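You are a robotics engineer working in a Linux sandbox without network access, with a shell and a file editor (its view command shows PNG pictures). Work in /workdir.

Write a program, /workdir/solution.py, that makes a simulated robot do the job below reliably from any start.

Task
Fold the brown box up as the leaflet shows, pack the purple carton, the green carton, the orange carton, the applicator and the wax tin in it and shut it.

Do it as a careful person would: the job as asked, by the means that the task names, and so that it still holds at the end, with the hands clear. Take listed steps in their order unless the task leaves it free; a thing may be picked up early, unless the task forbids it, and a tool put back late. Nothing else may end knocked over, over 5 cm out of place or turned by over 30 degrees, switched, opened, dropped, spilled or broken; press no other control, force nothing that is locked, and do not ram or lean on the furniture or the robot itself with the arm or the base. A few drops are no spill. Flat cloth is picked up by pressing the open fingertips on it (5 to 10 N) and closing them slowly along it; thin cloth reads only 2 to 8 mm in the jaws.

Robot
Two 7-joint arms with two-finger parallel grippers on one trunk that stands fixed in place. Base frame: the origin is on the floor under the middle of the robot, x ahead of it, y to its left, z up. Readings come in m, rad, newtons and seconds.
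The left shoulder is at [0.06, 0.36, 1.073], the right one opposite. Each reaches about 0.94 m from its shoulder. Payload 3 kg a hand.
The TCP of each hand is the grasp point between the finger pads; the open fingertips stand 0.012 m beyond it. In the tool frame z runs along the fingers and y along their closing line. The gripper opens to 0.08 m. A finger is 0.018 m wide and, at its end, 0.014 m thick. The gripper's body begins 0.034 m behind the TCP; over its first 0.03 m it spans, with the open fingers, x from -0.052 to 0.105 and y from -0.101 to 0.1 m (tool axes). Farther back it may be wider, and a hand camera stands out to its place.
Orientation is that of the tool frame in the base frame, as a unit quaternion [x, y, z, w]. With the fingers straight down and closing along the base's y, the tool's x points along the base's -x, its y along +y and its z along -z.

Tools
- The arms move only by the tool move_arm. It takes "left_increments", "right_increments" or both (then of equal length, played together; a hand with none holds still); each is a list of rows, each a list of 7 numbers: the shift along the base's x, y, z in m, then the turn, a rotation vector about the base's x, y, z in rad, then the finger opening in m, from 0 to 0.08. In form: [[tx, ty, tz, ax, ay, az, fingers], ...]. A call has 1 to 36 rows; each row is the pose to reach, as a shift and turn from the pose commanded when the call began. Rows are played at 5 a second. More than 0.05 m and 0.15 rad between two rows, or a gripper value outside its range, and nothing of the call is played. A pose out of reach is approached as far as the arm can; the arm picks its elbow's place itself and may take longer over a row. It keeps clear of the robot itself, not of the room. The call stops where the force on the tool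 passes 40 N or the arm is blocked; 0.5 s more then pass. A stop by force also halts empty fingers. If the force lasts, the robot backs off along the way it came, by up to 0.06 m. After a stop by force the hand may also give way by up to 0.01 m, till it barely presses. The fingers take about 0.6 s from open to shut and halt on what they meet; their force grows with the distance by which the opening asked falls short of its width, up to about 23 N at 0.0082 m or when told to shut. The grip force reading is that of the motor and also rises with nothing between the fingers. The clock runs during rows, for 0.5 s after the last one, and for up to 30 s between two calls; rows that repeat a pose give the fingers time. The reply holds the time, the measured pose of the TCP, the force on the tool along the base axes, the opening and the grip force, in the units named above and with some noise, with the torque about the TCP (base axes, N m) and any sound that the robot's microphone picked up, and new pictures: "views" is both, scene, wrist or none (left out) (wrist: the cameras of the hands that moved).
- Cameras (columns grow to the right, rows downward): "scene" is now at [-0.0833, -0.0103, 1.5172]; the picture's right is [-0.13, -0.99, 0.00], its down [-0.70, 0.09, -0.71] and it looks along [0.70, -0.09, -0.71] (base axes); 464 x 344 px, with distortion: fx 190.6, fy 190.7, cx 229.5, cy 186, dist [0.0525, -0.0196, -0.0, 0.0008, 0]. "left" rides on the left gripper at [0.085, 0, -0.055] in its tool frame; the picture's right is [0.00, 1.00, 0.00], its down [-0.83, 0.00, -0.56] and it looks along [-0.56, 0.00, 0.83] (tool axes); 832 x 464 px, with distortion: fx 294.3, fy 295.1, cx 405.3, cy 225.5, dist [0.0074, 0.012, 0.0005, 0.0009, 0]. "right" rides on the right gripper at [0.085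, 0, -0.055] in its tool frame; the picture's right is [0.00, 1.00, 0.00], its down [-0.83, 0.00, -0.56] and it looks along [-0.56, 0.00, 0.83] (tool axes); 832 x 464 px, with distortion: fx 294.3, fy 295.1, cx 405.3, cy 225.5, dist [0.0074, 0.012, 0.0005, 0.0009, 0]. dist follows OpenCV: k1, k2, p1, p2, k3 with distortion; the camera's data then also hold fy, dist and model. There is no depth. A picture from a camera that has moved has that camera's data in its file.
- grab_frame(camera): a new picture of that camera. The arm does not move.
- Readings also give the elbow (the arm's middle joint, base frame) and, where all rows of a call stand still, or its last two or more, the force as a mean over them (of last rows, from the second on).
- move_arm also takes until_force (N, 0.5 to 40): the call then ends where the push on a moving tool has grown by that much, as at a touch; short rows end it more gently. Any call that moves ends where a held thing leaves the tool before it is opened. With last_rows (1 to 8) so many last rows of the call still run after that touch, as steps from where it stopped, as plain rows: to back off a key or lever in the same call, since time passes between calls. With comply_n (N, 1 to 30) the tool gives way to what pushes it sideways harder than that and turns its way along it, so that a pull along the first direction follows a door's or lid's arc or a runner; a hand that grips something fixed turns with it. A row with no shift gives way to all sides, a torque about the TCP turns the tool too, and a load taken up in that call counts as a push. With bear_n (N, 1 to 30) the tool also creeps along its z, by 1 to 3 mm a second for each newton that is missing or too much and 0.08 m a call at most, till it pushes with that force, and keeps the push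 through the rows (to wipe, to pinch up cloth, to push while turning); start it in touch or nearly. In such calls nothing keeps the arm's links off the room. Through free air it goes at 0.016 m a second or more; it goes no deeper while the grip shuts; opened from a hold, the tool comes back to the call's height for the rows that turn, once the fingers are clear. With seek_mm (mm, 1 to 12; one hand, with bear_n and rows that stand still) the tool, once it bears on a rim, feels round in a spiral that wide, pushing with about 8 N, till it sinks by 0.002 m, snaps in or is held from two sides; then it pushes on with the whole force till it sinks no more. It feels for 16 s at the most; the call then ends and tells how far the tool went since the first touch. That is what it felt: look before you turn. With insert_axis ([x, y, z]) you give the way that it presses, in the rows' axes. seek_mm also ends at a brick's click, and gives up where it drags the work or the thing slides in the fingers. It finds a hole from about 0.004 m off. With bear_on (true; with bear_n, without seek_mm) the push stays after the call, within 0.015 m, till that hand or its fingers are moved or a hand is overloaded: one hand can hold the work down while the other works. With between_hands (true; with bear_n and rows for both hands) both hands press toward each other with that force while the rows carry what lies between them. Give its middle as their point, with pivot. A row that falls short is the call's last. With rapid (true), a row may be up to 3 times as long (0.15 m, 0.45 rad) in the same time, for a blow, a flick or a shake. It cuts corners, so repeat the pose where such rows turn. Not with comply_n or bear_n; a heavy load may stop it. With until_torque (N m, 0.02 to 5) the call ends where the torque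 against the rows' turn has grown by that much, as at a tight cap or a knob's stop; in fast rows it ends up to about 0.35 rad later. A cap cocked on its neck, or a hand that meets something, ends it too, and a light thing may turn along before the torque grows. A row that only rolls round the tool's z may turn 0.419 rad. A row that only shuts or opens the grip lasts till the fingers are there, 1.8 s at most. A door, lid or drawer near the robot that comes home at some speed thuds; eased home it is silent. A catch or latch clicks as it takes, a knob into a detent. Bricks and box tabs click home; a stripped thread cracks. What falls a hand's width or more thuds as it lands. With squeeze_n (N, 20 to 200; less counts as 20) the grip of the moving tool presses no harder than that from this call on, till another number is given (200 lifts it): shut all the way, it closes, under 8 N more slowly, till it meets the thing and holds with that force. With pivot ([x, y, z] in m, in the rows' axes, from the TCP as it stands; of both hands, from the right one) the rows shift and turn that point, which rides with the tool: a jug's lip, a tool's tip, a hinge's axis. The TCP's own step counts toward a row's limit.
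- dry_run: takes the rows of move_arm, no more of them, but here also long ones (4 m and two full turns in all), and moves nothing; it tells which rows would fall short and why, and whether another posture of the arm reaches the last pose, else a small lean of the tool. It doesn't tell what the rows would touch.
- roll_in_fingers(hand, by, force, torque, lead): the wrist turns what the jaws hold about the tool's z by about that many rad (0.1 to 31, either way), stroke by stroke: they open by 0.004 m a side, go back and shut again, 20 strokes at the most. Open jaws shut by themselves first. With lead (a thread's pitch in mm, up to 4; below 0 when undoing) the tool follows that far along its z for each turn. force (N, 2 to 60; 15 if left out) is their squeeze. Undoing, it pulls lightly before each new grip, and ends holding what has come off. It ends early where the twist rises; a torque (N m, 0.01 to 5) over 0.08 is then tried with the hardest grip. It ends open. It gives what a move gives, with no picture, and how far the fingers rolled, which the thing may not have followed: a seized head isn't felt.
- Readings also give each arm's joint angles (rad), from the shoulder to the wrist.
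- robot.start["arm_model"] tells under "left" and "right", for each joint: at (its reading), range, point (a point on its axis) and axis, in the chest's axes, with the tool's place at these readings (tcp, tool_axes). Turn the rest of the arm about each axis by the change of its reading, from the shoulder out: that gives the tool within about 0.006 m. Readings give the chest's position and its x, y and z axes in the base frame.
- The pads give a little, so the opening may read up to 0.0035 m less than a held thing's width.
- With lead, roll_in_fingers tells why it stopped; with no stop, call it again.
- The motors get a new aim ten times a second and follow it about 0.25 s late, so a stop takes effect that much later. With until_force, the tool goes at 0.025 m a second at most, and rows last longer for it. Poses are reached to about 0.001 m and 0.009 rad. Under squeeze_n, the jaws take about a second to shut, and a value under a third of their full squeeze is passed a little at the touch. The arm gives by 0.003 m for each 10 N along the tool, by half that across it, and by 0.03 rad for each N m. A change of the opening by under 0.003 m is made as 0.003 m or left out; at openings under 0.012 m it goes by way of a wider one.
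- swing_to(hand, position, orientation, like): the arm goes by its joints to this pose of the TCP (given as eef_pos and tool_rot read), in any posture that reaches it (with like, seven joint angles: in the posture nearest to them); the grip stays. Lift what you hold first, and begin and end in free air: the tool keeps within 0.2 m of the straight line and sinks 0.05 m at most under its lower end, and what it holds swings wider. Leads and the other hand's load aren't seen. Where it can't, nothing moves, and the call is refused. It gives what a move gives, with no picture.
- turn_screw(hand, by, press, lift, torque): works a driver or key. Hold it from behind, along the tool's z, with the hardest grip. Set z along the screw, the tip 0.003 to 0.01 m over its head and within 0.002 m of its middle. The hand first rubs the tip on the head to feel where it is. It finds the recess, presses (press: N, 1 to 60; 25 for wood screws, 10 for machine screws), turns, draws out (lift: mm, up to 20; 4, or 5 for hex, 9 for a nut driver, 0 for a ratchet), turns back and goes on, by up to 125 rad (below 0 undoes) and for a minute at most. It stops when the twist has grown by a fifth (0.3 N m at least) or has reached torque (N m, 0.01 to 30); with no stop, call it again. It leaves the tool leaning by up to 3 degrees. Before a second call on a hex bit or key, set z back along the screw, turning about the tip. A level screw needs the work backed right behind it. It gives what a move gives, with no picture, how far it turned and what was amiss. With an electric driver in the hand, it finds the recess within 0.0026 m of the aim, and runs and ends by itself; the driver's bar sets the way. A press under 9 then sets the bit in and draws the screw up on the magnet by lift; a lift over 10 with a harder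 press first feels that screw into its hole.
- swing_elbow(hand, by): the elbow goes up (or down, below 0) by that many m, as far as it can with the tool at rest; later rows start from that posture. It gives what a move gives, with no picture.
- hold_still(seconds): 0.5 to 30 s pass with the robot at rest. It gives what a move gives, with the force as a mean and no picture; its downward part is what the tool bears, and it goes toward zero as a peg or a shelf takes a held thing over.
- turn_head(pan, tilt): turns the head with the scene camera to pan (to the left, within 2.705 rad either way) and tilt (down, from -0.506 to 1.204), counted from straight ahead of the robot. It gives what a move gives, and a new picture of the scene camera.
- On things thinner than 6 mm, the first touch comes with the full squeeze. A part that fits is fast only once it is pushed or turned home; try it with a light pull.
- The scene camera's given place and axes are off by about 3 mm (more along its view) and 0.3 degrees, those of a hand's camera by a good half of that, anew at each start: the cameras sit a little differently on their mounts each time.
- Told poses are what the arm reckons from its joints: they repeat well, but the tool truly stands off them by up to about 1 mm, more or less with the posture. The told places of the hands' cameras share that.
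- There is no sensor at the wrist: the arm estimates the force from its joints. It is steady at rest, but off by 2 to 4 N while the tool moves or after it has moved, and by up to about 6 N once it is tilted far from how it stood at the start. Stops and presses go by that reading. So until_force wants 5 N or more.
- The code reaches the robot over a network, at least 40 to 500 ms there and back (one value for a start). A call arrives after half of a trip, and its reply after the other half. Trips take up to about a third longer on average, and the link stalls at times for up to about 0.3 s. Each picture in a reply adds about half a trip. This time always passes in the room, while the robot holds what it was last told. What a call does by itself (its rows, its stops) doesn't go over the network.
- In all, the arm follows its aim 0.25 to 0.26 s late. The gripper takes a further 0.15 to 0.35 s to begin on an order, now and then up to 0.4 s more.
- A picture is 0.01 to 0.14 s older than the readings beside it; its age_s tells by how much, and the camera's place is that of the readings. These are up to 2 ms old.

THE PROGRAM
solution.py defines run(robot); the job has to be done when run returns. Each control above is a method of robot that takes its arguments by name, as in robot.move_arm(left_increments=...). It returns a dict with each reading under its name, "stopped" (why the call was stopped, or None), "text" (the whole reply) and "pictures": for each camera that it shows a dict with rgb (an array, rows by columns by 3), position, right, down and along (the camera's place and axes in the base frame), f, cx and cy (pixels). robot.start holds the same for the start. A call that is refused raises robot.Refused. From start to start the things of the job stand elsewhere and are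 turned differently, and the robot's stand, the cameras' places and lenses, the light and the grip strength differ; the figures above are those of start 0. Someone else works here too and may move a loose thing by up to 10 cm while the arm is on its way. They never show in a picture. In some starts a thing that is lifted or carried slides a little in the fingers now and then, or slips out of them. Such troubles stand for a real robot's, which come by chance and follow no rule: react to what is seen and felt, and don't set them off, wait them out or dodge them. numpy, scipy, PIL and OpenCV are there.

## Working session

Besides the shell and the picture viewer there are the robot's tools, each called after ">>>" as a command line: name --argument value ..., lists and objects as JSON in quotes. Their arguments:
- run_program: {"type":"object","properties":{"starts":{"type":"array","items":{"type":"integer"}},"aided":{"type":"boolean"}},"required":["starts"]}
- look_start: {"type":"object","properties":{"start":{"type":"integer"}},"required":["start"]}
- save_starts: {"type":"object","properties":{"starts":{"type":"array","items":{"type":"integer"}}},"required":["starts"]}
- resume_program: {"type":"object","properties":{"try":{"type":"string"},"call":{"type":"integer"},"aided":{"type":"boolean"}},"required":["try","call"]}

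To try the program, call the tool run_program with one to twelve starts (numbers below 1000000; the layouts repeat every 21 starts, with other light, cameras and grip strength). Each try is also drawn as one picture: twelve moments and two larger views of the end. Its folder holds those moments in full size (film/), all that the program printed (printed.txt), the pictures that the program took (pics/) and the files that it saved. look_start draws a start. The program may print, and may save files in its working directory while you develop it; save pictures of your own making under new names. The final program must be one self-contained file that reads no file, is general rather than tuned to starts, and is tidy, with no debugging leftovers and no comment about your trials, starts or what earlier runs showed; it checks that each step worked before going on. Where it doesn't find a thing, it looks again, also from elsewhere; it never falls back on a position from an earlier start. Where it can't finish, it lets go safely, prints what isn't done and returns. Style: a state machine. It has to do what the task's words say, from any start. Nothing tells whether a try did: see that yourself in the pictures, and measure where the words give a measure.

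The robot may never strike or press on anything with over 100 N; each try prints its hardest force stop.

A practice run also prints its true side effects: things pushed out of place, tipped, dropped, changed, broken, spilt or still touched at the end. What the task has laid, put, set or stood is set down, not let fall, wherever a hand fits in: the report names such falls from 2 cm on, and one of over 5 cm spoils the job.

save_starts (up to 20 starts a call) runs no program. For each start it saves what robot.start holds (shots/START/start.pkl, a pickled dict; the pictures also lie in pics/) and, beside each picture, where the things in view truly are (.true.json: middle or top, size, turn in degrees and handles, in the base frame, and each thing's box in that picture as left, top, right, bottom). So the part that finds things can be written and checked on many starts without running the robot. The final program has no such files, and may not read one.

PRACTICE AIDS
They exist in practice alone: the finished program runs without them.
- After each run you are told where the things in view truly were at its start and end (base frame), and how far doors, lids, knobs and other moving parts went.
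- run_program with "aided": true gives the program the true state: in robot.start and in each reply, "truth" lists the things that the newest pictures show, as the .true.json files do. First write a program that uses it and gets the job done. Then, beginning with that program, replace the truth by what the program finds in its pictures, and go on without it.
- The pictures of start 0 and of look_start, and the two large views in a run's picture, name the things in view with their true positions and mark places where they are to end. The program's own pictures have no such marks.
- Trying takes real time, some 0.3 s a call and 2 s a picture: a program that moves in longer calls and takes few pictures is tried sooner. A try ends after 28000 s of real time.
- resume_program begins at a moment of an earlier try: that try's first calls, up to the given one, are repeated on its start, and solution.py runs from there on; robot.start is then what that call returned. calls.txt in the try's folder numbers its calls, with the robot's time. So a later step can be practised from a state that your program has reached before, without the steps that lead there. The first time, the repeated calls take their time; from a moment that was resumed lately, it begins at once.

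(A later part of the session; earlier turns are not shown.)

>>> run_program --starts '[1,5,8,12,3,21]' --aided true

```text
start 1: the program ran to its end; ended at 1408 s after 581 calls; force stops 3, the hardest at 40 N; side effects: none; picture: runs/074_start1/film.png
truly, at the start (base frame, m): brown box middle [0.668, -0.23, 0.741], turned 160.0 degrees; purple carton middle [0.588, 0.091, 0.757], turned -87.0 degrees; brown box inside top [0.668, -0.232, 0.743], turned 160.0 degrees; green carton middle [0.653, 0.095, 0.753], turned -87.0 degrees; orange carton middle [0.717, 0.099, 0.754], turned -87.0 degrees; applicator middle [0.776, 0.102, 0.755], turned -87.0 degrees; wax tin middle [0.841, 0.106, 0.754], turned -87.0 degrees; brown box right side middle [0.548, -0.186, 0.741], turned to -0.0 degrees (shut 90.0, open 0.0); brown box right back ear middle [0.508, -0.296, 0.741], turned to 0.0 degrees (shut 90.0, open 0.0); brown box right front ear middle [0.589, -0.076, 0.741], turned to -0.0 degrees (shut 90.0, open 0.0); brown box back wall middle [0.627, -0.341, 0.741], turned to -0.0 degrees (shut 90.0, open 0.0); brown box front wall middle [0.709, -0.119, 0.741], turned to -0.0 degrees (shut 90.0, open 0.0); brown box right lid wing middle [0.477, -0.41, 0.741], turned to 0.0 degrees (shut 90.0, open 0.0); blue goods tray middle [0.713, 0.099, 0.744], turned -87.0 degrees; brown box wall top middle [0.72, -0.091, 0.741], turned to -0.0 degrees (shut 90.0, open 0.0); brown box lid middle [0.588, -0.447, 0.741], turned to -0.0 degrees (shut 90.0, open 0.0)
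truly, at the end (base frame, m): brown box middle [0.616, -0.204, 0.741], turned -176.0 degrees; purple carton middle [0.591, 0.083, 0.757], turned -86.0 degrees; brown box inside top [0.616, -0.206, 0.743], turned -176.0 degrees; green carton middle [0.653, 0.095, 0.753], turned -87.0 degrees; orange carton middle [0.717, 0.098, 0.754], turned -87.0 degrees; applicator middle [0.776, 0.102, 0.755], turned -87.0 degrees; wax tin middle [0.841, 0.106, 0.754], turned -87.0 degrees; brown box right lid wing middle [0.513, -0.446, 0.742], turned to -0.0 degrees (shut 90.0, open 0.0); brown box lid flap middle [0.638, -0.543, 0.742], turned to 0.6 degrees (shut 90.0, open 0.0); brown box lid middle [0.631, -0.435, 0.742], turned to -0.0 degrees (shut 90.0, open 0.0); teal towel middle [0.698, -0.72, 0.759], its own corners [[0.714, -0.713, 0.741], [0.76, -0.8, 0.741], [0.714, -0.752, 0.791], [0.6, -0.624, 0.741]], 29% lying open; brown box right back ear middle [0.543, -0.315, 0.77], turned to 54.4 degrees (shut 90.0, open 0.0); brown box back wall middle [0.623, -0.322, 0.742], turned to 0.0 degrees (shut 90.0, open 0.0); brown box left lid wing middle [0.748, -0.431, 0.742], turned to 0.2 degrees (shut 90.0, open 0.0); brown box left back ear middle [0.705, -0.307, 0.77], turned to 47.8 degrees (shut 90.0, open 0.0)
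truly, parts that move: brown box right side turns from 90 (shut) to 0 (open) degrees: -0 at the start, -0 to 141.7 on the way, 85.7 at the end; brown box right back ear turns from 90 (shut) to 0 (open) degrees: 0 at the start, -14.7 to 95.4 on the way, 54.4 at the end; brown box right front ear turns from 90 (shut) to 0 (open) degrees: -0 at the start, -14.7 to 141 on the way, 84.4 at the end; brown box back wall turns from 90 (shut) to 0 (open) degrees: -0 at the start, -3.1 to 2.6 on the way, 0 at the end; brown box front wall turns from 90 (shut) to 0 (open) degrees: -0 at the start, -0.7 to 90.5 on the way, 51.4 at the end; brown box right lid wing turns from 90 (shut) to 0 (open) degrees: 0 at the start, 0 to 0.1 on the way, -0 at the end; brown box wall top turns from 90 (shut) to 0 (open) degrees: -0 at the start, -0.1 to 97.6 on the way, 51.2 at the end; brown box lid turns from 90 (shut) to 0 (open) degrees: -0 at the start, -1.8 to 0.1 on the way, -0 at the end
Could not lock the front wall with its tabs (the left hand did not arrive (out of reach)). Not done: lock the front wall with its tabs; fold the lid's flap; fold the lid's wings; raise the back wall; pack the goods; shut the lid.
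END State.LOCK 1408.2

start 5: the program ran to its end; ended at 2326 s after 919 calls; force stops 8, the hardest at 40 N; side effects: none; picture: runs/074_start5/film.png
truly, at the start (base frame, m): brown box middle [0.728, -0.324, 0.741], turned 170.0 degrees; purple carton middle [0.627, -0.011, 0.757], turned -76.0 degrees; brown box inside top [0.728, -0.326, 0.743], turned 170.0 degrees; green carton middle [0.69, 0.005, 0.753], turned -76.0 degrees; orange carton middle [0.752, 0.021, 0.754], turned -76.0 degrees; applicator middle [0.809, 0.035, 0.755], turned -76.0 degrees; wax tin middle [0.872, 0.051, 0.754], turned -76.0 degrees; brown box right side middle [0.602, -0.302, 0.741], turned to 0.0 degrees (shut 90.0, open 0.0); blue goods tray middle [0.748, 0.02, 0.744], turned -76.0 degrees; brown box right front ear middle [0.622, -0.187, 0.741], turned to -0.0 degrees (shut 90.0, open 0.0); brown box right back ear middle [0.582, -0.418, 0.741], turned to 0.0 degrees (shut 90.0, open 0.0); brown box front wall middle [0.748, -0.207, 0.741], turned to -0.0 degrees (shut 90.0, open 0.0); brown box wall top middle [0.753, -0.178, 0.741], turned to -0.0 degrees (shut 90.0, open 0.0); brown box inner wall middle [0.758, -0.149, 0.741], turned to -0.0 degrees (shut 90.0, open 0.0); brown box back wall middle [0.708, -0.44, 0.741], turned to -0.0 degrees (shut 90.0, open 0.0); brown box right lid wing middle [0.573, -0.536, 0.741], turned to 0.0 degrees (shut 90.0, open 0.0)
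truly, at the end (base frame, m): wax tin middle [0.681, -0.33, 0.753], turned -145.0 degrees; brown box back wall middle [0.647, -0.383, 0.768], turned to 90.4 degrees (shut 90.0, open 0.0); teal towel middle [0.698, -0.77, 0.759], its own corners [[0.714, -0.762, 0.741], [0.76, -0.849, 0.741], [0.714, -0.801, 0.79], [0.592, -0.702, 0.741]], 28% lying open; brown box right lid wing middle [0.541, -0.304, 0.77], turned to 88.0 degrees (shut 90.0, open 0.0); brown box right side middle [0.537, -0.302, 0.768], turned to 89.8 degrees (shut 90.0, open 0.0); brown box lid middle [0.638, -0.297, 0.791], turned to 91.9 degrees (shut 90.0, open 0.0)
truly, parts that move: brown box right side turns from 90 (shut) to 0 (open) degrees: 0 at the start, 0 to 142.8 on the way, 89.8 at the end; brown box right front ear turns from 90 (shut) to 0 (open) degrees: -0 at the start, -18 to 134.2 on the way, 89.6 at the end; brown box right back ear turns from 90 (shut) to 0 (open) degrees: 0 at the start, -18 to 150.5 on the way, 90 at the end; brown box front wall turns from 90 (shut) to 0 (open) degrees: -0 at the start, -0.1 to 90.5 on the way, 89.5 at the end; brown box wall top turns from 90 (shut) to 0 (open) degrees: -0 at the start, -0.1 to 133.8 on the way, 90.9 at the end; brown box inner wall turns from 90 (shut) to 0 (open) degrees: -0 at the start, -2.6 to 109.4 on the way, 88.4 at the end; brown box back wall turns from 90 (shut) to 0 (open) degrees: -0 at the start, -3.1 to 90.5 on the way, 90.4 at the end; brown box right lid wing turns from 90 (shut) to 0 (open) degrees: 0 at the start, 0 to 101.2 on the way, 88 at the end
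Could not shut the lid. Not done: shut the lid.
END State.SHUT 2326.4

start 8: the program ran to its end; ended at 2306 s after 850 calls; force stops 6, the hardest at 40 N; side effects: none; picture: runs/074_start8/film.png
truly, at the start (base frame, m): brown box middle [0.679, -0.132, 0.741], turned 171.0 degrees; purple carton middle [0.687, 0.262, 0.757], turned -98.0 degrees; brown box inside top [0.679, -0.134, 0.743], turned 171.0 degrees; green carton middle [0.751, 0.253, 0.753], turned -98.0 degrees; orange carton middle [0.814, 0.243, 0.754], turned -98.0 degrees; applicator middle [0.873, 0.235, 0.755], turned -98.0 degrees; wax tin middle [0.937, 0.225, 0.754], turned -98.0 degrees; brown box right side middle [0.553, -0.112, 0.741], turned to 0.0 degrees (shut 90.0, open 0.0); brown box right back ear middle [0.535, -0.228, 0.741], turned to 0.0 degrees (shut 90.0, open 0.0); brown box back wall middle [0.661, -0.249, 0.741], turned to -0.0 degrees (shut 90.0, open 0.0); brown box right front ear middle [0.571, 0.004, 0.741], turned to -0.0 degrees (shut 90.0, open 0.0); brown box front wall middle [0.698, -0.015, 0.741], turned to -0.0 degrees (shut 90.0, open 0.0); brown box right lid wing middle [0.526, -0.346, 0.741], turned to 0.0 degrees (shut 90.0, open 0.0); brown box wall top middle [0.702, 0.014, 0.741], turned to -0.0 degrees (shut 90.0, open 0.0); brown box lid middle [0.643, -0.361, 0.741], turned to 0.0 degrees (shut 90.0, open 0.0); brown box left side middle [0.806, -0.152, 0.741], turned to 0.0 degrees (shut 90.0, open 0.0)
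truly, at the end (base frame, m): brown box middle [0.636, -0.175, 0.741], turned -174.0 degrees; wax tin middle [0.68, -0.213, 0.753], turned -162.0 degrees; teal towel middle [0.698, -0.621, 0.759], its own corners [[0.714, -0.613, 0.741], [0.76, -0.7, 0.741], [0.714, -0.652, 0.791], [0.593, -0.539, 0.741]], 29% lying open; brown box back wall middle [0.645, -0.266, 0.768], turned to 90.3 degrees (shut 90.0, open 0.0)
truly, parts that move: brown box right side turns from 90 (shut) to 0 (open) degrees: 0 at the start, 0 to 141.7 on the way, 89.5 at the end; brown box right back ear turns from 90 (shut) to 0 (open) degrees: 0 at the start, -14.5 to 151.4 on the way, 89.8 at the end; brown box back wall turns from 90 (shut) to 0 (open) degrees: -0 at the start, -3 to 90.5 on the way, 90.3 at the end; brown box right front ear turns from 90 (shut) to 0 (open) degrees: -0 at the start, -14.5 to 140.4 on the way, 89.6 at the end; brown box front wall turns from 90 (shut) to 0 (open) degrees: -0 at the start, -0.1 to 90.5 on the way, 89.5 at the end; brown box right lid wing turns from 90 (shut) to 0 (open) degrees: 0 at the start, 0 to 100.5 on the way, 88 at the end; brown box wall top turns from 90 (shut) to 0 (open) degrees: -0 at the start, -0.1 to 129.6 on the way, 90.1 at the end; brown box lid turns from 90 (shut) to 0 (open) degrees: 0 at the start, -1.7 to 92.1 on the way, 92.1 at the end
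Could not shut the lid. Not done: shut the lid.
END State.SHUT 2305.7

start 12: the program ran to its end; ended at 2155 s after 892 calls; force stops 9, the hardest at 40 N; side effects: none; picture: runs/074_start12/film.png
truly, at the start (base frame, m): brown box middle [0.678, -0.055, 0.741], turned -178.0 degrees; purple carton middle [0.589, 0.243, 0.757], turned -92.0 degrees; brown box inside top [0.678, -0.057, 0.743], turned -178.0 degrees; green carton middle [0.653, 0.241, 0.753], turned -92.0 degrees; orange carton middle [0.717, 0.238, 0.754], turned -92.0 degrees; applicator middle [0.776, 0.236, 0.755], turned -92.0 degrees; wax tin middle [0.841, 0.233, 0.754], turned -92.0 degrees; brown box right back ear middle [0.554, -0.177, 0.741], turned to 0.0 degrees (shut 90.0, open 0.0); brown box back wall middle [0.682, -0.173, 0.741], turned to -0.0 degrees (shut 90.0, open 0.0); brown box right side middle [0.55, -0.06, 0.741], turned to 0.0 degrees (shut 90.0, open 0.0); brown box right lid wing middle [0.568, -0.294, 0.741], turned to 0.0 degrees (shut 90.0, open 0.0); brown box lid middle [0.686, -0.286, 0.741], turned to 0.0 degrees (shut 90.0, open 0.0); brown box left back ear middle [0.81, -0.168, 0.741], turned to 0.0 degrees (shut 90.0, open 0.0); brown box right front ear middle [0.546, 0.058, 0.741], turned to -0.0 degrees (shut 90.0, open 0.0); brown box left lid wing middle [0.804, -0.286, 0.741], turned to 0.0 degrees (shut 90.0, open 0.0); brown box left side middle [0.806, -0.051, 0.741], turned to 0.0 degrees (shut 90.0, open 0.0)
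truly, at the end (base frame, m): brown box middle [0.633, -0.172, 0.741], turned -175.0 degrees; applicator middle [0.581, -0.141, 0.754], turned -85.0 degrees; wax tin middle [0.677, -0.212, 0.753], turned -68.0 degrees; teal towel middle [0.698, -0.62, 0.759], its own corners [[0.714, -0.612, 0.741], [0.76, -0.699, 0.741], [0.715, -0.652, 0.791], [0.599, -0.525, 0.741]], 29% lying open; blue goods tray middle [0.713, 0.238, 0.744], turned -92.0 degrees; brown box back wall middle [0.64, -0.263, 0.768], turned to 90.4 degrees (shut 90.0, open 0.0)
truly, parts that move: brown box right back ear turns from 90 (shut) to 0 (open) degrees: 0 at the start, -17.9 to 149.7 on the way, 90 at the end; brown box back wall turns from 90 (shut) to 0 (open) degrees: -0 at the start, -3 to 90.4 on the way, 90.4 at the end; brown box right side turns from 90 (shut) to 0 (open) degrees: 0 at the start, 0 to 142.7 on the way, 89.5 at the end; brown box right lid wing turns from 90 (shut) to 0 (open) degrees: 0 at the start, 0 to 100.3 on the way, 87.7 at the end; brown box lid turns from 90 (shut) to 0 (open) degrees: 0 at the start, -1.5 to 74.4 on the way, 74.4 at the end; brown box left back ear turns from 90 (shut) to 0 (open) degrees: 0 at the start, -10.7 to 145.8 on the way, 90 at the end; brown box right front ear turns from 90 (shut) to 0 (open) degrees: -0 at the start, -17.9 to 140.8 on the way, 89.6 at the end; brown box left lid wing turns from 90 (shut) to 0 (open) degrees: 0 at the start, -0.1 to 91.1 on the way, 87.6 at the end
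Could not shut the lid (the box is not found). Not done: shut the lid.
END State.SHUT 2154.8

start 3: the program ran to its end; ended at 1964 s after 788 calls; force stops 1, the hardest at 40 N; side effects: none; picture: runs/074_start3/film.png
truly, at the start (base frame, m): brown box middle [0.728, -0.317, 0.741], turned -173.0 degrees; purple carton middle [0.851, 0.165, 0.757], turned 130.0 degrees; brown box inside top [0.728, -0.319, 0.743], turned -173.0 degrees; green carton middle [0.801, 0.123, 0.753], turned 130.0 degrees; orange carton middle [0.753, 0.081, 0.754], turned 130.0 degrees; applicator middle [0.708, 0.043, 0.755], turned 130.0 degrees; wax tin middle [0.658, 0.001, 0.754], turned 130.0 degrees; brown box right side middle [0.601, -0.333, 0.741], turned to 0.0 degrees (shut 90.0, open 0.0); brown box right back ear middle [0.615, -0.449, 0.741], turned to 0.0 degrees (shut 90.0, open 0.0); blue goods tray middle [0.756, 0.084, 0.744], turned 130.0 degrees; brown box right front ear middle [0.587, -0.216, 0.741], turned to -0.0 degrees (shut 90.0, open 0.0); brown box back wall middle [0.742, -0.435, 0.741], turned to -0.0 degrees (shut 90.0, open 0.0); brown box right lid wing middle [0.64, -0.565, 0.741], turned to 0.0 degrees (shut 90.0, open 0.0); brown box front wall middle [0.714, -0.2, 0.741], turned to -0.0 degrees (shut 90.0, open 0.0); brown box lid middle [0.756, -0.547, 0.741], turned to 0.0 degrees (shut 90.0, open 0.0); brown box wall top middle [0.71, -0.17, 0.741], turned to -0.0 degrees (shut 90.0, open 0.0)
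truly, at the end (base frame, m): brown box middle [0.677, -0.279, 0.741], turned -175.0 degrees; purple carton middle [0.728, -0.243, 0.756], turned -86.0 degrees; applicator middle [0.626, -0.246, 0.754], turned 94.0 degrees; brown box back wall middle [0.685, -0.37, 0.768], turned to 90.3 degrees (shut 90.0, open 0.0); brown box right lid wing middle [0.579, -0.286, 0.797], turned to 87.9 degrees (shut 90.0, open 0.0); teal towel middle [0.748, -0.77, 0.759], its own corners [[0.764, -0.762, 0.741], [0.81, -0.849, 0.741], [0.764, -0.801, 0.791], [0.643, -0.705, 0.741]], 28% lying open; brown box right side middle [0.576, -0.288, 0.768], turned to 89.8 degrees (shut 90.0, open 0.0); brown box lid middle [0.678, -0.287, 0.816], turned to 75.1 degrees (shut 90.0, open 0.0)
truly, parts that move: brown box right side turns from 90 (shut) to 0 (open) degrees: 0 at the start, 0 to 143.6 on the way, 89.8 at the end; brown box right back ear turns from 90 (shut) to 0 (open) degrees: 0 at the start, -20.3 to 150.9 on the way, 89.8 at the end; brown box right front ear turns from 90 (shut) to 0 (open) degrees: -0 at the start, -20.4 to 131.4 on the way, 89.6 at the end; brown box back wall turns from 90 (shut) to 0 (open) degrees: -0 at the start, -2.7 to 90.3 on the way, 90.3 at the end; brown box right lid wing turns from 90 (shut) to 0 (open) degrees: 0 at the start, 0 to 100.9 on the way, 87.9 at the end; brown box front wall turns from 90 (shut) to 0 (open) degrees: -0 at the start, -0.1 to 90.5 on the way, 89.5 at the end; brown box lid turns from 90 (shut) to 0 (open) degrees: 0 at the start, -1.4 to 75.1 on the way, 75.1 at the end; brown box wall top turns from 90 (shut) to 0 (open) degrees: -0 at the start, -0.1 to 130.3 on the way, 90.8 at the end
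Could not shut the lid (the box is not found). Not done: shut the lid.
END State.SHUT 1964.0

start 21: the program ran to its end; ended at 2087 s after 850 calls; force stops 3, the hardest at 40 N; side effects: goods tray was pushed out of place; picture: runs/074_start21/film.png
truly, at the start (base frame, m): brown box middle [0.702, -0.223, 0.741], turned 176.0 degrees; purple carton middle [0.873, 0.088, 0.757], turned 68.0 degrees; brown box inside top [0.702, -0.224, 0.743], turned 176.0 degrees; green carton middle [0.813, 0.113, 0.753], turned 68.0 degrees; orange carton middle [0.753, 0.137, 0.754], turned 68.0 degrees; applicator middle [0.699, 0.16, 0.755], turned 68.0 degrees; wax tin middle [0.639, 0.184, 0.754], turned 68.0 degrees; brown box right side middle [0.574, -0.214, 0.741], turned to 0.0 degrees (shut 90.0, open 0.0); brown box right back ear middle [0.566, -0.331, 0.741], turned to 0.0 degrees (shut 90.0, open 0.0); brown box right front ear middle [0.583, -0.096, 0.741], turned to -0.0 degrees (shut 90.0, open 0.0); brown box back wall middle [0.694, -0.341, 0.741], turned to -0.0 degrees (shut 90.0, open 0.0); brown box front wall middle [0.711, -0.105, 0.741], turned to -0.0 degrees (shut 90.0, open 0.0); brown box wall top middle [0.713, -0.075, 0.741], turned to -0.0 degrees (shut 90.0, open 0.0); brown box inner wall middle [0.715, -0.046, 0.741], turned to -0.0 degrees (shut 90.0, open 0.0); brown box left side middle [0.83, -0.232, 0.741], turned to 0.0 degrees (shut 90.0, open 0.0); brown box right lid wing middle [0.568, -0.448, 0.741], turned to 0.0 degrees (shut 90.0, open 0.0)
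truly, at the end (base frame, m): brown box middle [0.622, -0.184, 0.741], turned -174.0 degrees; purple carton middle [0.67, -0.15, 0.756], turned -84.0 degrees; orange carton middle [0.619, -0.153, 0.753], turned 96.0 degrees; applicator middle [0.568, -0.154, 0.754], turned 96.0 degrees; teal towel middle [0.698, -0.77, 0.759], its own corners [[0.714, -0.763, 0.741], [0.76, -0.85, 0.741], [0.714, -0.802, 0.791], [0.6, -0.674, 0.741]], 29% lying open; brown box back wall middle [0.631, -0.275, 0.768], turned to 90.4 degrees (shut 90.0, open 0.0)
truly, parts that move: brown box right side turns from 90 (shut) to 0 (open) degrees: 0 at the start, 0 to 142.3 on the way, 89.4 at the end; brown box right back ear turns from 90 (shut) to 0 (open) degrees: 0 at the start, -16.7 to 148.2 on the way, 89.9 at the end; brown box right front ear turns from 90 (shut) to 0 (open) degrees: -0 at the start, -16.7 to 141 on the way, 89.6 at the end; brown box back wall turns from 90 (shut) to 0 (open) degrees: -0 at the start, -2.9 to 90.4 on the way, 90.4 at the end; brown box front wall turns from 90 (shut) to 0 (open) degrees: -0 at the start, -0.5 to 90.5 on the way, 89.5 at the end; brown box wall top turns from 90 (shut) to 0 (open) degrees: -0 at the start, -0.1 to 136.7 on the way, 92.4 at the end; brown box inner wall turns from 90 (shut) to 0 (open) degrees: -0 at the start, -2.8 to 101.9 on the way, 86.8 at the end; brown box left side turns from 90 (shut) to 0 (open) degrees: 0 at the start, 0 to 141.9 on the way, 89.4 at the end
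Could not shut the lid (the box is not found). Not done: shut the lid.
END State.SHUT 2087.3
```

```bash
cd /workdir; grep -v "^  File\|^    [a-z]\|level\|end roll\|moved" runs/074_start1/log.txt | cut -c1-230
```

```text
   37 room edge 0.518 tray [0.55  0.024] [0.884 0.176] towel -0.628 mount [ 1.7  1.8 -1.5  0.8  1.6  0.1] (0.669,-0.231,-20.2) 
   49    box (0.668,-0.230,-20.2)  q0.99
   49 pry fold 0 w 53 call 18
   81    box (0.675,-0.233,-20.8) RS=15 q1.01
   81 bend 66 fold 15 w 53 call 33
  105    box (0.681,-0.234,-21.0) RS=29 q1.00
  120 push_side left near side 147 call 48
  153    box (0.681,-0.234,-21.8) RS=82 q0.99
  153 carry call 58
  172    box (0.629,-0.205,-0.0)  q0.95
  172 pry fold 1 w 53 call 68
  202    box (0.617,-0.206,+0.9) LS=5 q0.98
  202 bend 66 fold 6 w 53 call 82
  219    STOP stopped in row 16 (right hand): the force on the tool passed its limit at 4
  227    box (0.612,-0.206,+1.3)  q0.94
  227 bend 66 fold 6 w 53 call 93
  253    box (0.602,-0.207,+2.1)  q0.96
  253 carry call 104
  272    box (0.628,-0.205,+0.0)  q0.99
  272 bend 66 fold 6 w 53 call 114
  297    box (0.620,-0.205,+0.5)  q0.99
  297 bend 66 fold 6 w 53 call 125
  324    box (0.612,-0.206,+0.9) LS=8 q1.00
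  324 bend 66 fold 8 w 53 call 137
  338    STOP stopped in row 1 (right hand): the force on the tool passed its limit at 40
  346    box (0.604,-0.207,+1.3)  q0.98
  346 bend 66 fold 9 w 53 call 148
  372    box (0.595,-0.208,+2.2) LS=30 q0.95
  372 carry call 159
  391    box (0.628,-0.205,+0.0)  q1.02
  407 push_side right far side 147 call 174
  445    box (0.626,-0.205,-0.2) LS=82 q1.00
  461 sweep_ear right near back ear 105 call 190
  497    box (0.627,-0.205,+0.1) RS=80 RBE=54 q0.99
  514 sweep_ear right far back ear 105 call 206
  550    box (0.627,-0.205,+0.2) LS=79 LBE=60 q0.97
  566 sweep_ear right far front ear 138 call 222
  601    box (0.627,-0.205,+0.3) LFE=83 q0.99
  613 sweep_ear left near front ear 138 call 237
  645    box (0.626,-0.205,+0.3) RFE=82 q0.97
  645 pry fold 0 w 58.5 call 247
  677    box (0.624,-0.212,+0.4)  q0.96
  677 pry fold 0 w 58.5 call 263
  708    box (0.624,-0.219,+0.6)  q0.97
  708 pry fold 0 w 58.5 call 277
  739    box (0.623,-0.228,+0.9) WT=2 q1.00
  739 carry call 291
  759    box (0.628,-0.205,+0.3)  q0.94
  759 pry fold 0 w 58.5 call 301
  790    box (0.627,-0.211,+0.3)  q0.98
  790 pry fold 1 w 58.5 call 316
  820    box (0.625,-0.219,+0.4) WT=4 q0.99
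  820 pry fold 2 w 58.5 call 330
  851    box (0.624,-0.226,+0.4) WT=9 q0.99
  851 carry call 344
  870    box (0.628,-0.205,+0.2)  q1.00
  870 bend 130 fold 7 w 58.5 call 354
  896    box (0.626,-0.211,+0.3)  q0.95
  896 bend 130 fold 9 w 58.5 call 365
  922    box (0.625,-0.215,+0.5) WT=18 q0.98
  922 bend 130 fold 17 w 58.5 call 376
  948    box (0.624,-0.218,+0.8)  q0.98
  948 bend 130 fold 19 w 58.5 call 387
  973    box (0.622,-0.227,+1.1) WT=27 q0.94
  973 carry call 398
  993    box (0.627,-0.206,-0.2)  q0.93
  993 bend 130 fold 26 w 58.5 call 408
 1008    STOP stopped in row 27 (right hand): the force on the tool passed its limit at 4
 1020    box (0.626,-0.229,-0.3) WT=51 q0.98
 1020 carry call 418
 1040    box (0.628,-0.189,+0.2)  q0.95
 1051 pull_front call 431
 1078    box (0.628,-0.189,+0.8) FW=31 RS=83 RBE=47 LS=82 LBE=50 E:FW-3 q0.88
 1078 roll_front call 442
 1104    STOP stopped in row 5 (left hand): the held thing left the tool; the commanded p
 1155    box (0.622,-0.188,+0.8) FW=52 IW=62 RS=85 RFE=84 RBE=44 LS=85 E:FW+4 E:WT-28 E:IW+25 E:RFE+8 E:LFE+8 q1.00
 1155 roll_front call 482
 1228    box (0.619,-0.194,+1.1)  E:FW+4 E:WT-36 E:IW+34 E:RFE+7 E:LFE+6 q0.93
 1228 roll_front call 520
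 1251    short left [ 0.573 -0.113  0.765] by 0.008 0.24 stretch 0.616 F [-2. -1.  3.] ['g', 'roll_front', 'must', 'move'] [2.857, -1.721, -1.682, 1.602, -1.67, 1.227, 1.34]
 1251    lost SETBACK the left hand did not arrive (out of reach)
 1264    STOP stopped in row 20 (left hand): the arm was blocked; the commanded pose is n
 1267    STOP stopped in row 3 (left hand): the arm was blocked; the commanded pose is no
 1267    lost SETBACK the left hand did not arrive (stopped in row 3 (left hand): the arm was blocked; the commanded pose is now the measured one)
 1268    STOP stopped in row 2 (left hand): the arm was blocked (forearm on something out
 1278    box (0.618,-0.197,+1.7) IW=64 LFE=85 LBE=48 E:WT-26 E:IW+24 E:RFE+7 q0.99
 1278 roll_front call 538
 1300    short left [ 0.572 -0.117  0.765] by 0.009 0.26 stretch 0.618 F [0. 3. 4.] ['g', 'roll_front', 'must', 'move'] [2.854, -1.723, -1.688, 1.607, -1.672, 1.201, 1.354]
 1300    lost SETBACK the left hand did not arrive (out of reach)
 1315    STOP stopped in row 21 (left hand): the arm was blocked (forearm on something ou
 1324    box (0.618,-0.200,+2.4) RBE=48 E:WT-11 E:IW+8 E:RFE+7 q1.02
 1324 roll_front call 553
 1346    short left [ 0.57  -0.119  0.765] by 0.009 0.27 stretch 0.618 F [ 0. -1.  4.] ['g', 'roll_front', 'must', 'move'] [2.859, -1.719, -1.691, 1.607, -1.669, 1.197, 1.367]
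 1346    lost SETBACK the left hand did not arrive (out of reach)
 1360    STOP stopped in row 21 (left hand): the arm was blocked; the commanded pose is n
 1367    box (0.617,-0.202,+3.0) RBE=51 E:WT-11 E:IW+8 E:RFE+7 q1.01
 1367 roll_front call 568
 1389    short left [ 0.568 -0.122  0.765] by 0.009 0.28 stretch 0.619 F [-1.  2.  3.] ['g', 'roll_front', 'must', 'move'] [2.859, -1.721, -1.693, 1.614, -1.677, 1.187, 1.395]
 1389    lost SETBACK the left hand did not arrive (out of reach)
 1402    STOP stopped in row 21 (left hand): the arm was blocked; the commanded pose is n
 1406    STOP stopped in row 3 (left hand): the arm was blocked; the commanded pose is no
 1408 END State.LOCK
```

```bash
cd /workdir; for s in 5 8 12 3 21; do echo == $s; awk '/shut_lid/{f=1} f' runs/074_start$s/log.txt | cut -c1-200 | head -32; done
```

```text
== 5
 2091 shut_lid call 823
 2119    ready (0.632,-0.294,+2.0) LID=36 RBE=90 LBE=90 0 [ 2. -2.  2.] [-0. -0.  0.]
 2122    moved purple carton [0.683, -0.263, 0.756] -> [0.679, -0.255, 0.756] -85.0 0
 2122    moved orange carton [0.633, -0.266, 0.753] -> [0.629, -0.261, 0.753] -85.0 0
 2122    moved applicator [0.581, -0.262, 0.754] -> [0.577, -0.26, 0.754] -85.0 0
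 2122    moved wax tin [0.673, -0.335, 0.753] -> [0.672, -0.328, 0.753] -146.0 0
 2122    squeezed (0.629,-0.289,+5.0) LID=34 RW=100 LW=89 0 [ 5. -2.  4.] [-6. -0.  0.]
 2125    moved green carton [0.584, -0.332, 0.752] -> [0.587, -0.335, 0.752] -84.0 0
 2125    moved applicator [0.577, -0.26, 0.754] -> [0.579, -0.263, 0.754] -84.0 0
 2125    moved wax tin [0.672, -0.328, 0.753] -> [0.675, -0.33, 0.753] -144.0 0
 2125    down (0.631,-0.292,+6.0) LID=59 0 [3. 0. 6.] [-3. -1.  2.]
 2127    moved purple carton [0.681, -0.257, 0.756] -> [0.688, -0.256, 0.756] -85.0 0
 2127    moved green carton [0.587, -0.335, 0.752] -> [0.593, -0.334, 0.752] -85.0 0
 2127    moved orange carton [0.631, -0.263, 0.753] -> [0.638, -0.263, 0.753] -85.0 0
 2127    moved applicator [0.579, -0.263, 0.754] -> [0.585, -0.262, 0.754] -85.0 0
 2127    moved wax tin [0.675, -0.33, 0.753] -> [0.681, -0.33, 0.753] -145.0 0
 2127    let go (0.637,-0.292,+6.0) RW=88 LW=87 0 [ 2. -1.  1.] [-1. -0.  0.]
 2133    home (0.638,-0.292,+6.0) LID=88 0 [2. 1. 5.] [-1. -0.  0.]
 2150    box (0.638,-0.292,+6.0) BW=90 E:BW+6 E:LID-5 E:FL-7 E:LW-45 q0.67
 2150 press_lid call 845
 2169    -> 50.39999999999999
 2175    box (0.638,-0.292,+6.0) LID=92 E:FL-20 E:LW-46 q0.72
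 2175 press_lid call 853
 2195    -> 50.40019212872626
 2200    box (0.638,-0.292,+6.0)  E(0.1,0.7,-0.6) E:FL-20 E:LW-46 q0.75
 2200 press_lid call 861
 2220    -> 50.50019187087084
 2226    box (0.638,-0.292,+6.0)  E:FL-20 E:LW-47 q0.76
 2226 press_lid call 869
 2245    -> 50.10031187213249
 2251    box (0.638,-0.292,+6.0)  E:FL-20 E:LW-47 q0.74
 2251 press_lid call 877
== 8
 2051 shut_lid call 748
 2081    ready (0.630,-0.172,+1.0) LID=36 RBE=90 LBE=90 0 [ 0. -2.  0.] [-4. -0.  3.]
 2084    moved purple carton [0.682, -0.141, 0.756] -> [0.678, -0.134, 0.756] -86.0 0
 2084    moved orange carton [0.631, -0.142, 0.753] -> [0.627, -0.138, 0.753] -87.0 0
 2084    moved applicator [0.579, -0.14, 0.754] -> [0.576, -0.137, 0.754] -86.0 0
 2084    moved wax tin [0.671, -0.214, 0.753] -> [0.67, -0.208, 0.753] -164.0 0
 2084    squeezed (0.627,-0.168,+4.0) LID=34 RW=99 LW=90 0 [ 6. -2.  2.] [-10.  -1.   3.]
 2088    moved purple carton [0.678, -0.134, 0.756] -> [0.68, -0.137, 0.756] -84.0 0
 2088    moved green carton [0.582, -0.21, 0.752] -> [0.585, -0.216, 0.752] -85.0 0
 2088    moved orange carton [0.627, -0.138, 0.753] -> [0.629, -0.142, 0.753] -85.0 0
 2088    moved applicator [0.576, -0.137, 0.754] -> [0.578, -0.143, 0.754] -85.0 0
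 2088    moved wax tin [0.67, -0.208, 0.753] -> [0.674, -0.212, 0.753] -162.0 0
 2088    down (0.630,-0.173,+6.0) LID=61 0 [ 0. -2.  7.] [-8.  0.  5.]
 2090    moved purple carton [0.68, -0.137, 0.756] -> [0.685, -0.138, 0.756] -84.0 0
 2090    moved green carton [0.585, -0.216, 0.752] -> [0.591, -0.218, 0.752] -85.0 0
 2090    moved orange carton [0.629, -0.142, 0.753] -> [0.635, -0.143, 0.753] -85.0 0
 2090    moved applicator [0.578, -0.143, 0.754] -> [0.583, -0.145, 0.754] -84.0 0
 2090    moved wax tin [0.674, -0.212, 0.753] -> [0.68, -0.213, 0.753] -162.0 0
 2090    let go (0.636,-0.175,+6.0) RW=88 LW=87 0 [-1. -2. -0.] [-4.  0.  3.]
 2097    home (0.636,-0.175,+6.0) LID=89 0 [ 0. -1.  6.] [-4.  0.  3.]
 2116    box (0.636,-0.175,+6.0) BW=90 E:FL-16 q0.76
 2116 press_lid call 770
 2137    -> 50.80012006375378
 2144    box (0.636,-0.175,+6.0) LID=92 E:FL-22 q0.73
 2144 press_lid call 778
 2164    -> 50.30004796800535
 2170    box (0.636,-0.175,+6.0)  E:FL-21 q0.72
 2170 press_lid call 786
 2191    -> 50.50023977006046
 2197    box (0.636,-0.175,+6.0)  E:FL-21 q0.77
 2197 press_lid call 794
 2217    -> 50.40004801863131
== 12
 1892 shut_lid call 779
 1920    ready (0.628,-0.173,+1.0) LID=36 RBE=90 LBE=90 0 [-2. -1.  0.] [-2. -2. -1.]
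 1922    moved purple carton [0.681, -0.141, 0.756] -> [0.677, -0.134, 0.756] -87.0 0
 1922    moved orange carton [0.63, -0.145, 0.753] -> [0.627, -0.14, 0.753] -87.0 0
 1922    moved applicator [0.578, -0.141, 0.754] -> [0.574, -0.138, 0.754] -86.0 0
 1922    moved wax tin [0.67, -0.216, 0.753] -> [0.669, -0.21, 0.753] -69.0 0
 1922    squeezed (0.626,-0.168,+3.0) LID=34 RW=98 LW=89 0 [ 4. -1.  0.] [-5. -2. -0.]
 1925    moved purple carton [0.677, -0.134, 0.756] -> [0.68, -0.135, 0.756] -86.0 0
 1925    moved green carton [0.581, -0.21, 0.752] -> [0.585, -0.213, 0.752] -86.0 0
 1925    moved orange carton [0.627, -0.14, 0.753] -> [0.63, -0.142, 0.753] -86.0 0
 1925    moved applicator [0.574, -0.138, 0.754] -> [0.577, -0.141, 0.754] -85.0 0
 1925    moved wax tin [0.669, -0.21, 0.753] -> [0.673, -0.212, 0.753] -68.0 0
 1925    down (0.629,-0.171,+5.0) LID=59 LW=91 0 [2. 1. 6.] [-4. -2.  0.]
 1927    moved purple carton [0.68, -0.135, 0.756] -> [0.684, -0.136, 0.756] -86.0 0
 1927    moved green carton [0.585, -0.213, 0.752] -> [0.588, -0.213, 0.752] -86.0 0
 1927    moved orange carton [0.63, -0.142, 0.753] -> [0.634, -0.142, 0.753] -86.0 0
 1927    moved applicator [0.577, -0.141, 0.754] -> [0.581, -0.141, 0.754] -85.0 0
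 1927    moved wax tin [0.673, -0.212, 0.753] -> [0.677, -0.212, 0.753] -68.0 0
 1927    let go (0.633,-0.172,+5.0) RW=88 LW=87 0 [-2. -0.  0.] [-1. -1.  0.]
 1931    home (0.633,-0.172,+5.0) LID=74 0 [-1.  2. 13.] [-1. -1. -0.]
 1948    NOBOX (0.633,-0.172,+5.0) BW=90 E(28.6,59.8,-1.3) E:LID+16 q0.07
 1961    NOBOX (0.633,-0.172,+5.0)  E(93.0,54.2,0.0) E:LID+16 q0.06
 1961    lost SETBACK the box is not found
 1978    NOBOX (0.633,-0.172,+5.0)  E(1.5,36.4,-0.2) E:LID+16 q0.03
 1992    NOBOX (0.633,-0.172,+5.0)  E(75.7,-110.2,-4.4) E:LID+16 q0.11
 1992    lost SETBACK the box is not found
 2009    NOBOX (0.633,-0.172,+5.0)  E(28.4,59.4,-1.6) E:LID+16 q0.03
 2022    NOBOX (0.633,-0.172,+5.0)  E(93.7,54.3,-0.1) E:LID+16 q0.06
 2022    lost SETBACK the box is not found
 2039    NOBOX (0.633,-0.172,+5.0)  E(0.3,37.7,-0.0) E:LID+16 q0.05
 2052    NOBOX (0.633,-0.172,+5.0)  E(93.2,54.3,0.3) E:LID+16 q0.08
 2052    lost SETBACK the box is not found
== 3
 1696 shut_lid call 674
 1724    ready (0.672,-0.280,+1.0) LID=37 RBE=90 LBE=90 0 [-1. -0.  0.] [ 0.  1. -0.]
 1727    moved purple carton [0.725, -0.249, 0.756] -> [0.721, -0.241, 0.756] -86.0 0
 1727    moved green carton [0.626, -0.319, 0.752] -> [0.625, -0.316, 0.752] 94.0 0
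 1727    moved orange carton [0.674, -0.251, 0.753] -> [0.67, -0.244, 0.753] 94.0 0
 1727    moved applicator [0.622, -0.246, 0.754] -> [0.618, -0.242, 0.754] 93.0 0
 1727    moved wax tin [0.713, -0.323, 0.753] -> [0.713, -0.316, 0.753] 149.0 0
 1727    squeezed (0.670,-0.275,+4.0) LID=34 RW=98 LW=91 0 [6. 1. 1.] [-5.  2. -1.]
 1730    moved green carton [0.625, -0.316, 0.752] -> [0.629, -0.32, 0.752] 95.0 0
 1730    moved orange carton [0.67, -0.244, 0.753] -> [0.673, -0.248, 0.753] 95.0 0
 1730    moved applicator [0.618, -0.242, 0.754] -> [0.62, -0.247, 0.754] 94.0 0
 1730    moved wax tin [0.713, -0.316, 0.753] -> [0.717, -0.318, 0.753] 150.0 0
 1730    down (0.672,-0.279,+5.0) LID=59 RW=101 0 [2. 2. 4.] [-2.  1.  0.]
 1732    moved purple carton [0.723, -0.243, 0.756] -> [0.728, -0.243, 0.756] -86.0 0
 1732    moved green carton [0.629, -0.32, 0.752] -> [0.633, -0.319, 0.752] 95.0 0
 1732    moved orange carton [0.673, -0.248, 0.753] -> [0.678, -0.247, 0.753] 94.0 0
 1732    moved applicator [0.62, -0.247, 0.754] -> [0.625, -0.246, 0.754] 94.0 0
 1732    moved wax tin [0.717, -0.318, 0.753] -> [0.721, -0.319, 0.753] 149.0 0
 1732    let go (0.677,-0.279,+5.0) RW=88 LW=87 0 [-1.  1. -0.] [ 2.  0. -1.]
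 1737    home (0.677,-0.279,+5.0) LID=75 0 [-6. -1. 34.] [ 2.  0. -1.]
 1754    NOBOX (0.677,-0.279,+5.0) BW=90 E(0.5,-2.3,0.1) E:LID+15 q0.11
 1768    NOBOX (0.677,-0.279,+5.0)  E(1.9,51.7,-0.3) E:LID+15 q0.06
 1768    lost SETBACK the box is not found
 1786    NOBOX (0.677,-0.279,+5.0)  E(0.5,-2.1,-0.2) E:LID+15 q0.09
 1799    NOBOX (0.677,-0.279,+5.0)  E(133.8,93.5,-3.1) E:LID+15 q0.09
 1799    lost SETBACK the box is not found
 1816    NOBOX (0.677,-0.279,+5.0)  E(0.8,-2.2,-0.5) E:LID+15 q0.12
 1830    NOBOX (0.677,-0.279,+5.0)  E(134.8,93.1,-3.4) E:LID+15 q0.08
 1830    lost SETBACK the box is not found
 1847    NOBOX (0.677,-0.279,+5.0)  E(0.9,-2.6,-0.2) E:LID+15 q0.07
 1860    NOBOX (0.677,-0.279,+5.0)  E(91.3,25.1,-2.5) E:LID+15 q0.05
 1860    lost SETBACK the box is not found
== 21
 1823 shut_lid call 736
 1832    moved orange carton [0.617, -0.156, 0.753] -> [0.614, -0.155, 0.753] 92.0 0
 1832    moved wax tin [0.659, -0.225, 0.753] -> [0.656, -0.225, 0.753] 86.0 0
 1850    ready (0.616,-0.184,+2.0) LID=37 RBE=90 LBE=90 0 [ 0. -1.  1.] [ 1.  2. -2.]
 1853    moved purple carton [0.665, -0.155, 0.756] -> [0.664, -0.147, 0.756] -84.0 0
 1853    moved orange carton [0.615, -0.155, 0.753] -> [0.613, -0.15, 0.753] 95.0 0
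 1853    moved applicator [0.564, -0.152, 0.754] -> [0.562, -0.149, 0.754] 95.0 0
 1853    moved wax tin [0.657, -0.224, 0.753] -> [0.659, -0.217, 0.753] 90.0 0
 1853    squeezed (0.615,-0.180,+5.0) LID=34 RW=98 LW=92 0 [4. 2. 2.] [-3.  3. -1.]
 1856    moved green carton [0.57, -0.222, 0.752] -> [0.573, -0.226, 0.752] 96.0 0
 1856    moved orange carton [0.613, -0.15, 0.753] -> [0.616, -0.153, 0.753] 96.0 0
 1856    moved applicator [0.562, -0.149, 0.754] -> [0.564, -0.153, 0.754] 96.0 0
 1856    moved wax tin [0.659, -0.217, 0.753] -> [0.662, -0.22, 0.753] 90.0 0
 1856    down (0.618,-0.183,+6.0) LID=61 LW=93 0 [1. 2. 6.] [-0.  3. -2.]
 1858    moved purple carton [0.666, -0.149, 0.756] -> [0.67, -0.15, 0.756] -84.0 0
 1858    moved green carton [0.573, -0.226, 0.752] -> [0.577, -0.227, 0.752] 96.0 0
 1858    moved orange carton [0.616, -0.153, 0.753] -> [0.619, -0.153, 0.753] 96.0 0
 1858    moved applicator [0.564, -0.153, 0.754] -> [0.568, -0.153, 0.754] 95.0 0
 1858    moved wax tin [0.662, -0.22, 0.753] -> [0.665, -0.22, 0.753] 90.0 0
 1858    let go (0.621,-0.184,+6.0) RW=88 LW=87 0 [-1.  0.  0.] [ 2.  3. -1.]
 1863    home (0.622,-0.184,+6.0) WT=92 LID=75 0 [-4. -2. 35.] [ 2.  2. -1.]
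 1880    NOBOX (0.622,-0.184,+6.0) IW=87 BW=90 E(1.2,-2.1,-0.2) E:LID+15 q0.14
 1894    NOBOX (0.622,-0.184,+6.0)  E(1.8,-76.9,1.1) E:LID+15 q0.08
 1894    lost SETBACK the box is not found
 1911    NOBOX (0.622,-0.184,+6.0)  E(1.4,-2.3,-0.2) E:LID+15 q0.11
 1924    NOBOX (0.622,-0.184,+6.0)  E(2.6,-76.5,1.6) E:LID+15 q0.07
 1924    lost SETBACK the box is not found
 1941    NOBOX (0.622,-0.184,+6.0)  E(1.2,-2.1,-0.1) E:LID+15 q0.12
 1954    NOBOX (0.622,-0.184,+6.0)  E(131.6,42.6,-3.7) E:LID+15 q0.08
 1954    lost SETBACK the box is not found
 1971    NOBOX (0.622,-0.184,+6.0)  E(1.4,-2.3,-0.3) E:LID+15 q0.12
 1984    NOBOX (0.622,-0.184,+6.0)  E(2.3,-76.5,1.7) E:LID+15 q0.06
```

```bash
cd /workdir; for s in 5 8 12 3 21; do echo == $s; awk '/press_ridge/{f=1} /^ *[0-9]+ pick/{f=0} f' runs/074_start$s/log.txt | grep -v "^  File\|^    [a-z]\|level\|end roll\|moved" | cut -c1-150 | grep -A1 "overfold\|178" | tail -4; grep -o "FL=[0-9]*" runs/074_start$s/log.txt | tr '\n' ' '; echo; done; ls runs/074_start3 runs/074_start3/film
```

```text
== 5
 1195    STOP stopped in row 4 (right hand): the force on the tool passed its limit at 40
--
 1226 overfold 178 fold 85 w 45 call 478
 1253    box (0.627,-0.244,-0.2) FL=98 q1.00
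FL=6 FL=33 FL=70 FL=85 FL=87 FL=98 
== 8
 1152    STOP stopped in row 20 (right hand): the force on the tool passed its limit at 4
--
 1164 overfold 178 fold 84 w 45 call 429
 1194    box (0.626,-0.127,+0.0) FL=100 q0.93
FL=14 FL=36 FL=74 FL=85 FL=100 
== 12
 1136 overfold 178 fold 75 w 45 call 468
 1163    box (0.626,-0.121,+0.2) FL=96 q1.00
FL=14 FL=37 FL=43 FL=52 FL=75 FL=96 FL=94 
== 3
 1056 overfold 178 fold 73 w 45 call 410
 1083    box (0.669,-0.224,+0.0) FL=95 q0.95
FL=15 FL=39 FL=74 FL=95 
== 21
 1031 overfold 178 fold 73 w 45 call 418
 1058    box (0.626,-0.215,+0.2) FL=96 q1.00
FL=5 FL=7 FL=31 FL=73 FL=96 
runs/074_start3:
calls.txt
film
film.png
log.txt
looks.jsonl
pics
printed.txt
solution.py

runs/074_start3/film:
00_0s.png
01_63s.png
02_118s.png
03_233s.png
04_369s.png
05_583s.png
06_864s.png
07_1071s.png
08_1328s.png
09_1718s.png
10_1732s.png
11_1964s.png
```

View /workdir/runs/074_start3/film.png

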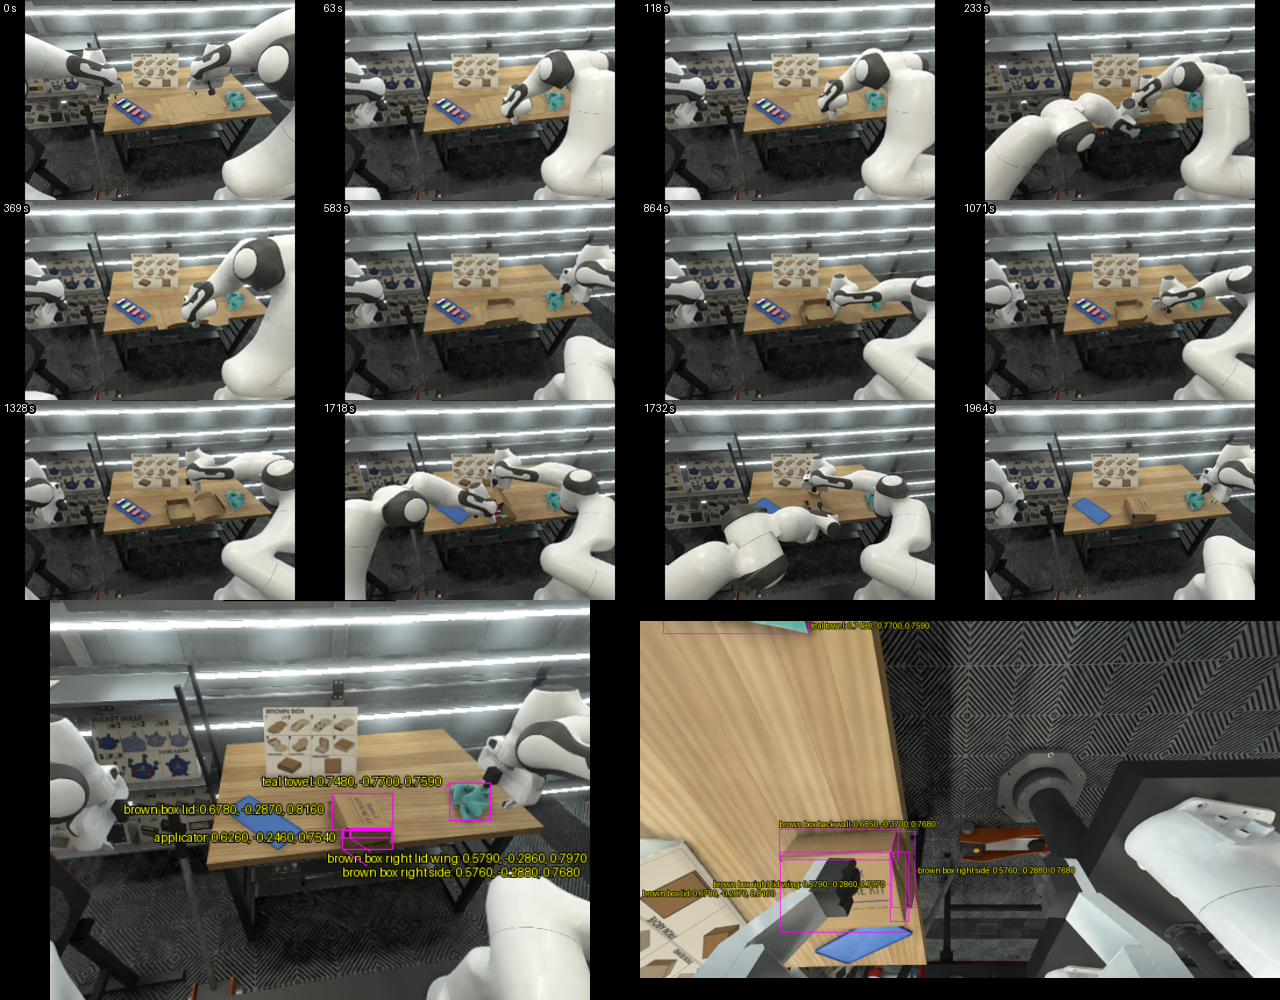

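```bash
cd /workdir; cat runs/074_start3/printed.txt | cut -c1-300 | head; for s in 5 8 12 3 21; do echo == $s;  grep -A3 "overfold" runs/074_start$s/log.txt | cut -c1-150; done
```

```text
Could not shut the lid (the box is not found). Not done: shut the lid.
END State.SHUT 1964.0
== 5
 1089 overfold 178 fold 67 w 45 call 417
 1100    STOP stopped in row 6 (right hand): the force on the tool passed its limit at 40
 1100    end roll 20.2 inset 62.0 gap 59.5 grip 0 F 2,5
 1112    box (0.630,-0.182,+0.0)  q1.04
--
 1132 overfold 178 fold 68 w 45 call 437
 1146    STOP stopped in row 23 (right hand): the force on the tool passed its limit at 4
 1146    end roll 15.5 inset 66.8 gap 28.1 grip 0 F -1,4
 1158    box (0.629,-0.207,-0.2) FL=85 q0.98
 1158 overfold 178 fold 84 w 45 call 447
 1173    STOP stopped in row 19 (right hand): the force on the tool passed its limit at 4
 1173    end roll 19.9 inset 74.2 gap 33.3 grip 0 F -0,7
 1184    box (0.629,-0.201,-0.1) FL=87 q1.03
 1184 overfold 178 fold 86 w 45 call 458
 1195    STOP stopped in row 4 (right hand): the force on the tool passed its limit at 40
 1195    end roll 18.9 inset 76.3 gap 65.8 grip 0 F 1,5
 1206    box (0.629,-0.182,+0.0)  q1.01
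--
 1226 overfold 178 fold 85 w 45 call 478
 1241    end roll 4.4 inset 77.7 gap 26.0 grip 0 F -3,24
 1253    box (0.627,-0.244,-0.2) FL=98 q1.00
 1253 carry call 489
== 8
 1135 overfold 178 fold 73 w 45 call 418
 1152    STOP stopped in row 20 (right hand): the force on the tool passed its limit at 4
 1152    end roll 21.0 inset 66.8 gap 27.0 grip 1 F 0,3
 1164    box (0.628,-0.089,+0.0) FL=85 q1.00
 1164 overfold 178 fold 84 w 45 call 429
 1182    end roll 3.8 inset 75.7 gap 25.9 grip 3 F 4,26
 1194    box (0.626,-0.127,+0.0) FL=100 q0.93
 1194 bend 95 fold 0 w 45 call 440
== 12
 1136 overfold 178 fold 75 w 45 call 468
 1152    end roll 3.6 inset 69.1 gap 23.5 grip 2 F 3,22
 1163    box (0.626,-0.121,+0.2) FL=96 q1.00
 1163 bend 95 fold 1 w 45 call 479
== 3
 1056 overfold 178 fold 73 w 45 call 410
 1071    end roll 4.2 inset 66.2 gap 23.5 grip 3 F 3,22
 1083    box (0.669,-0.224,+0.0) FL=95 q0.95
 1083 carry call 421
== 21
 1031 overfold 178 fold 73 w 45 call 418
 1047    end roll 3.8 inset 67.6 gap 23.8 grip 0 F -0,20
 1058    box (0.626,-0.215,+0.2) FL=96 q1.00
 1058 carry call 429
```

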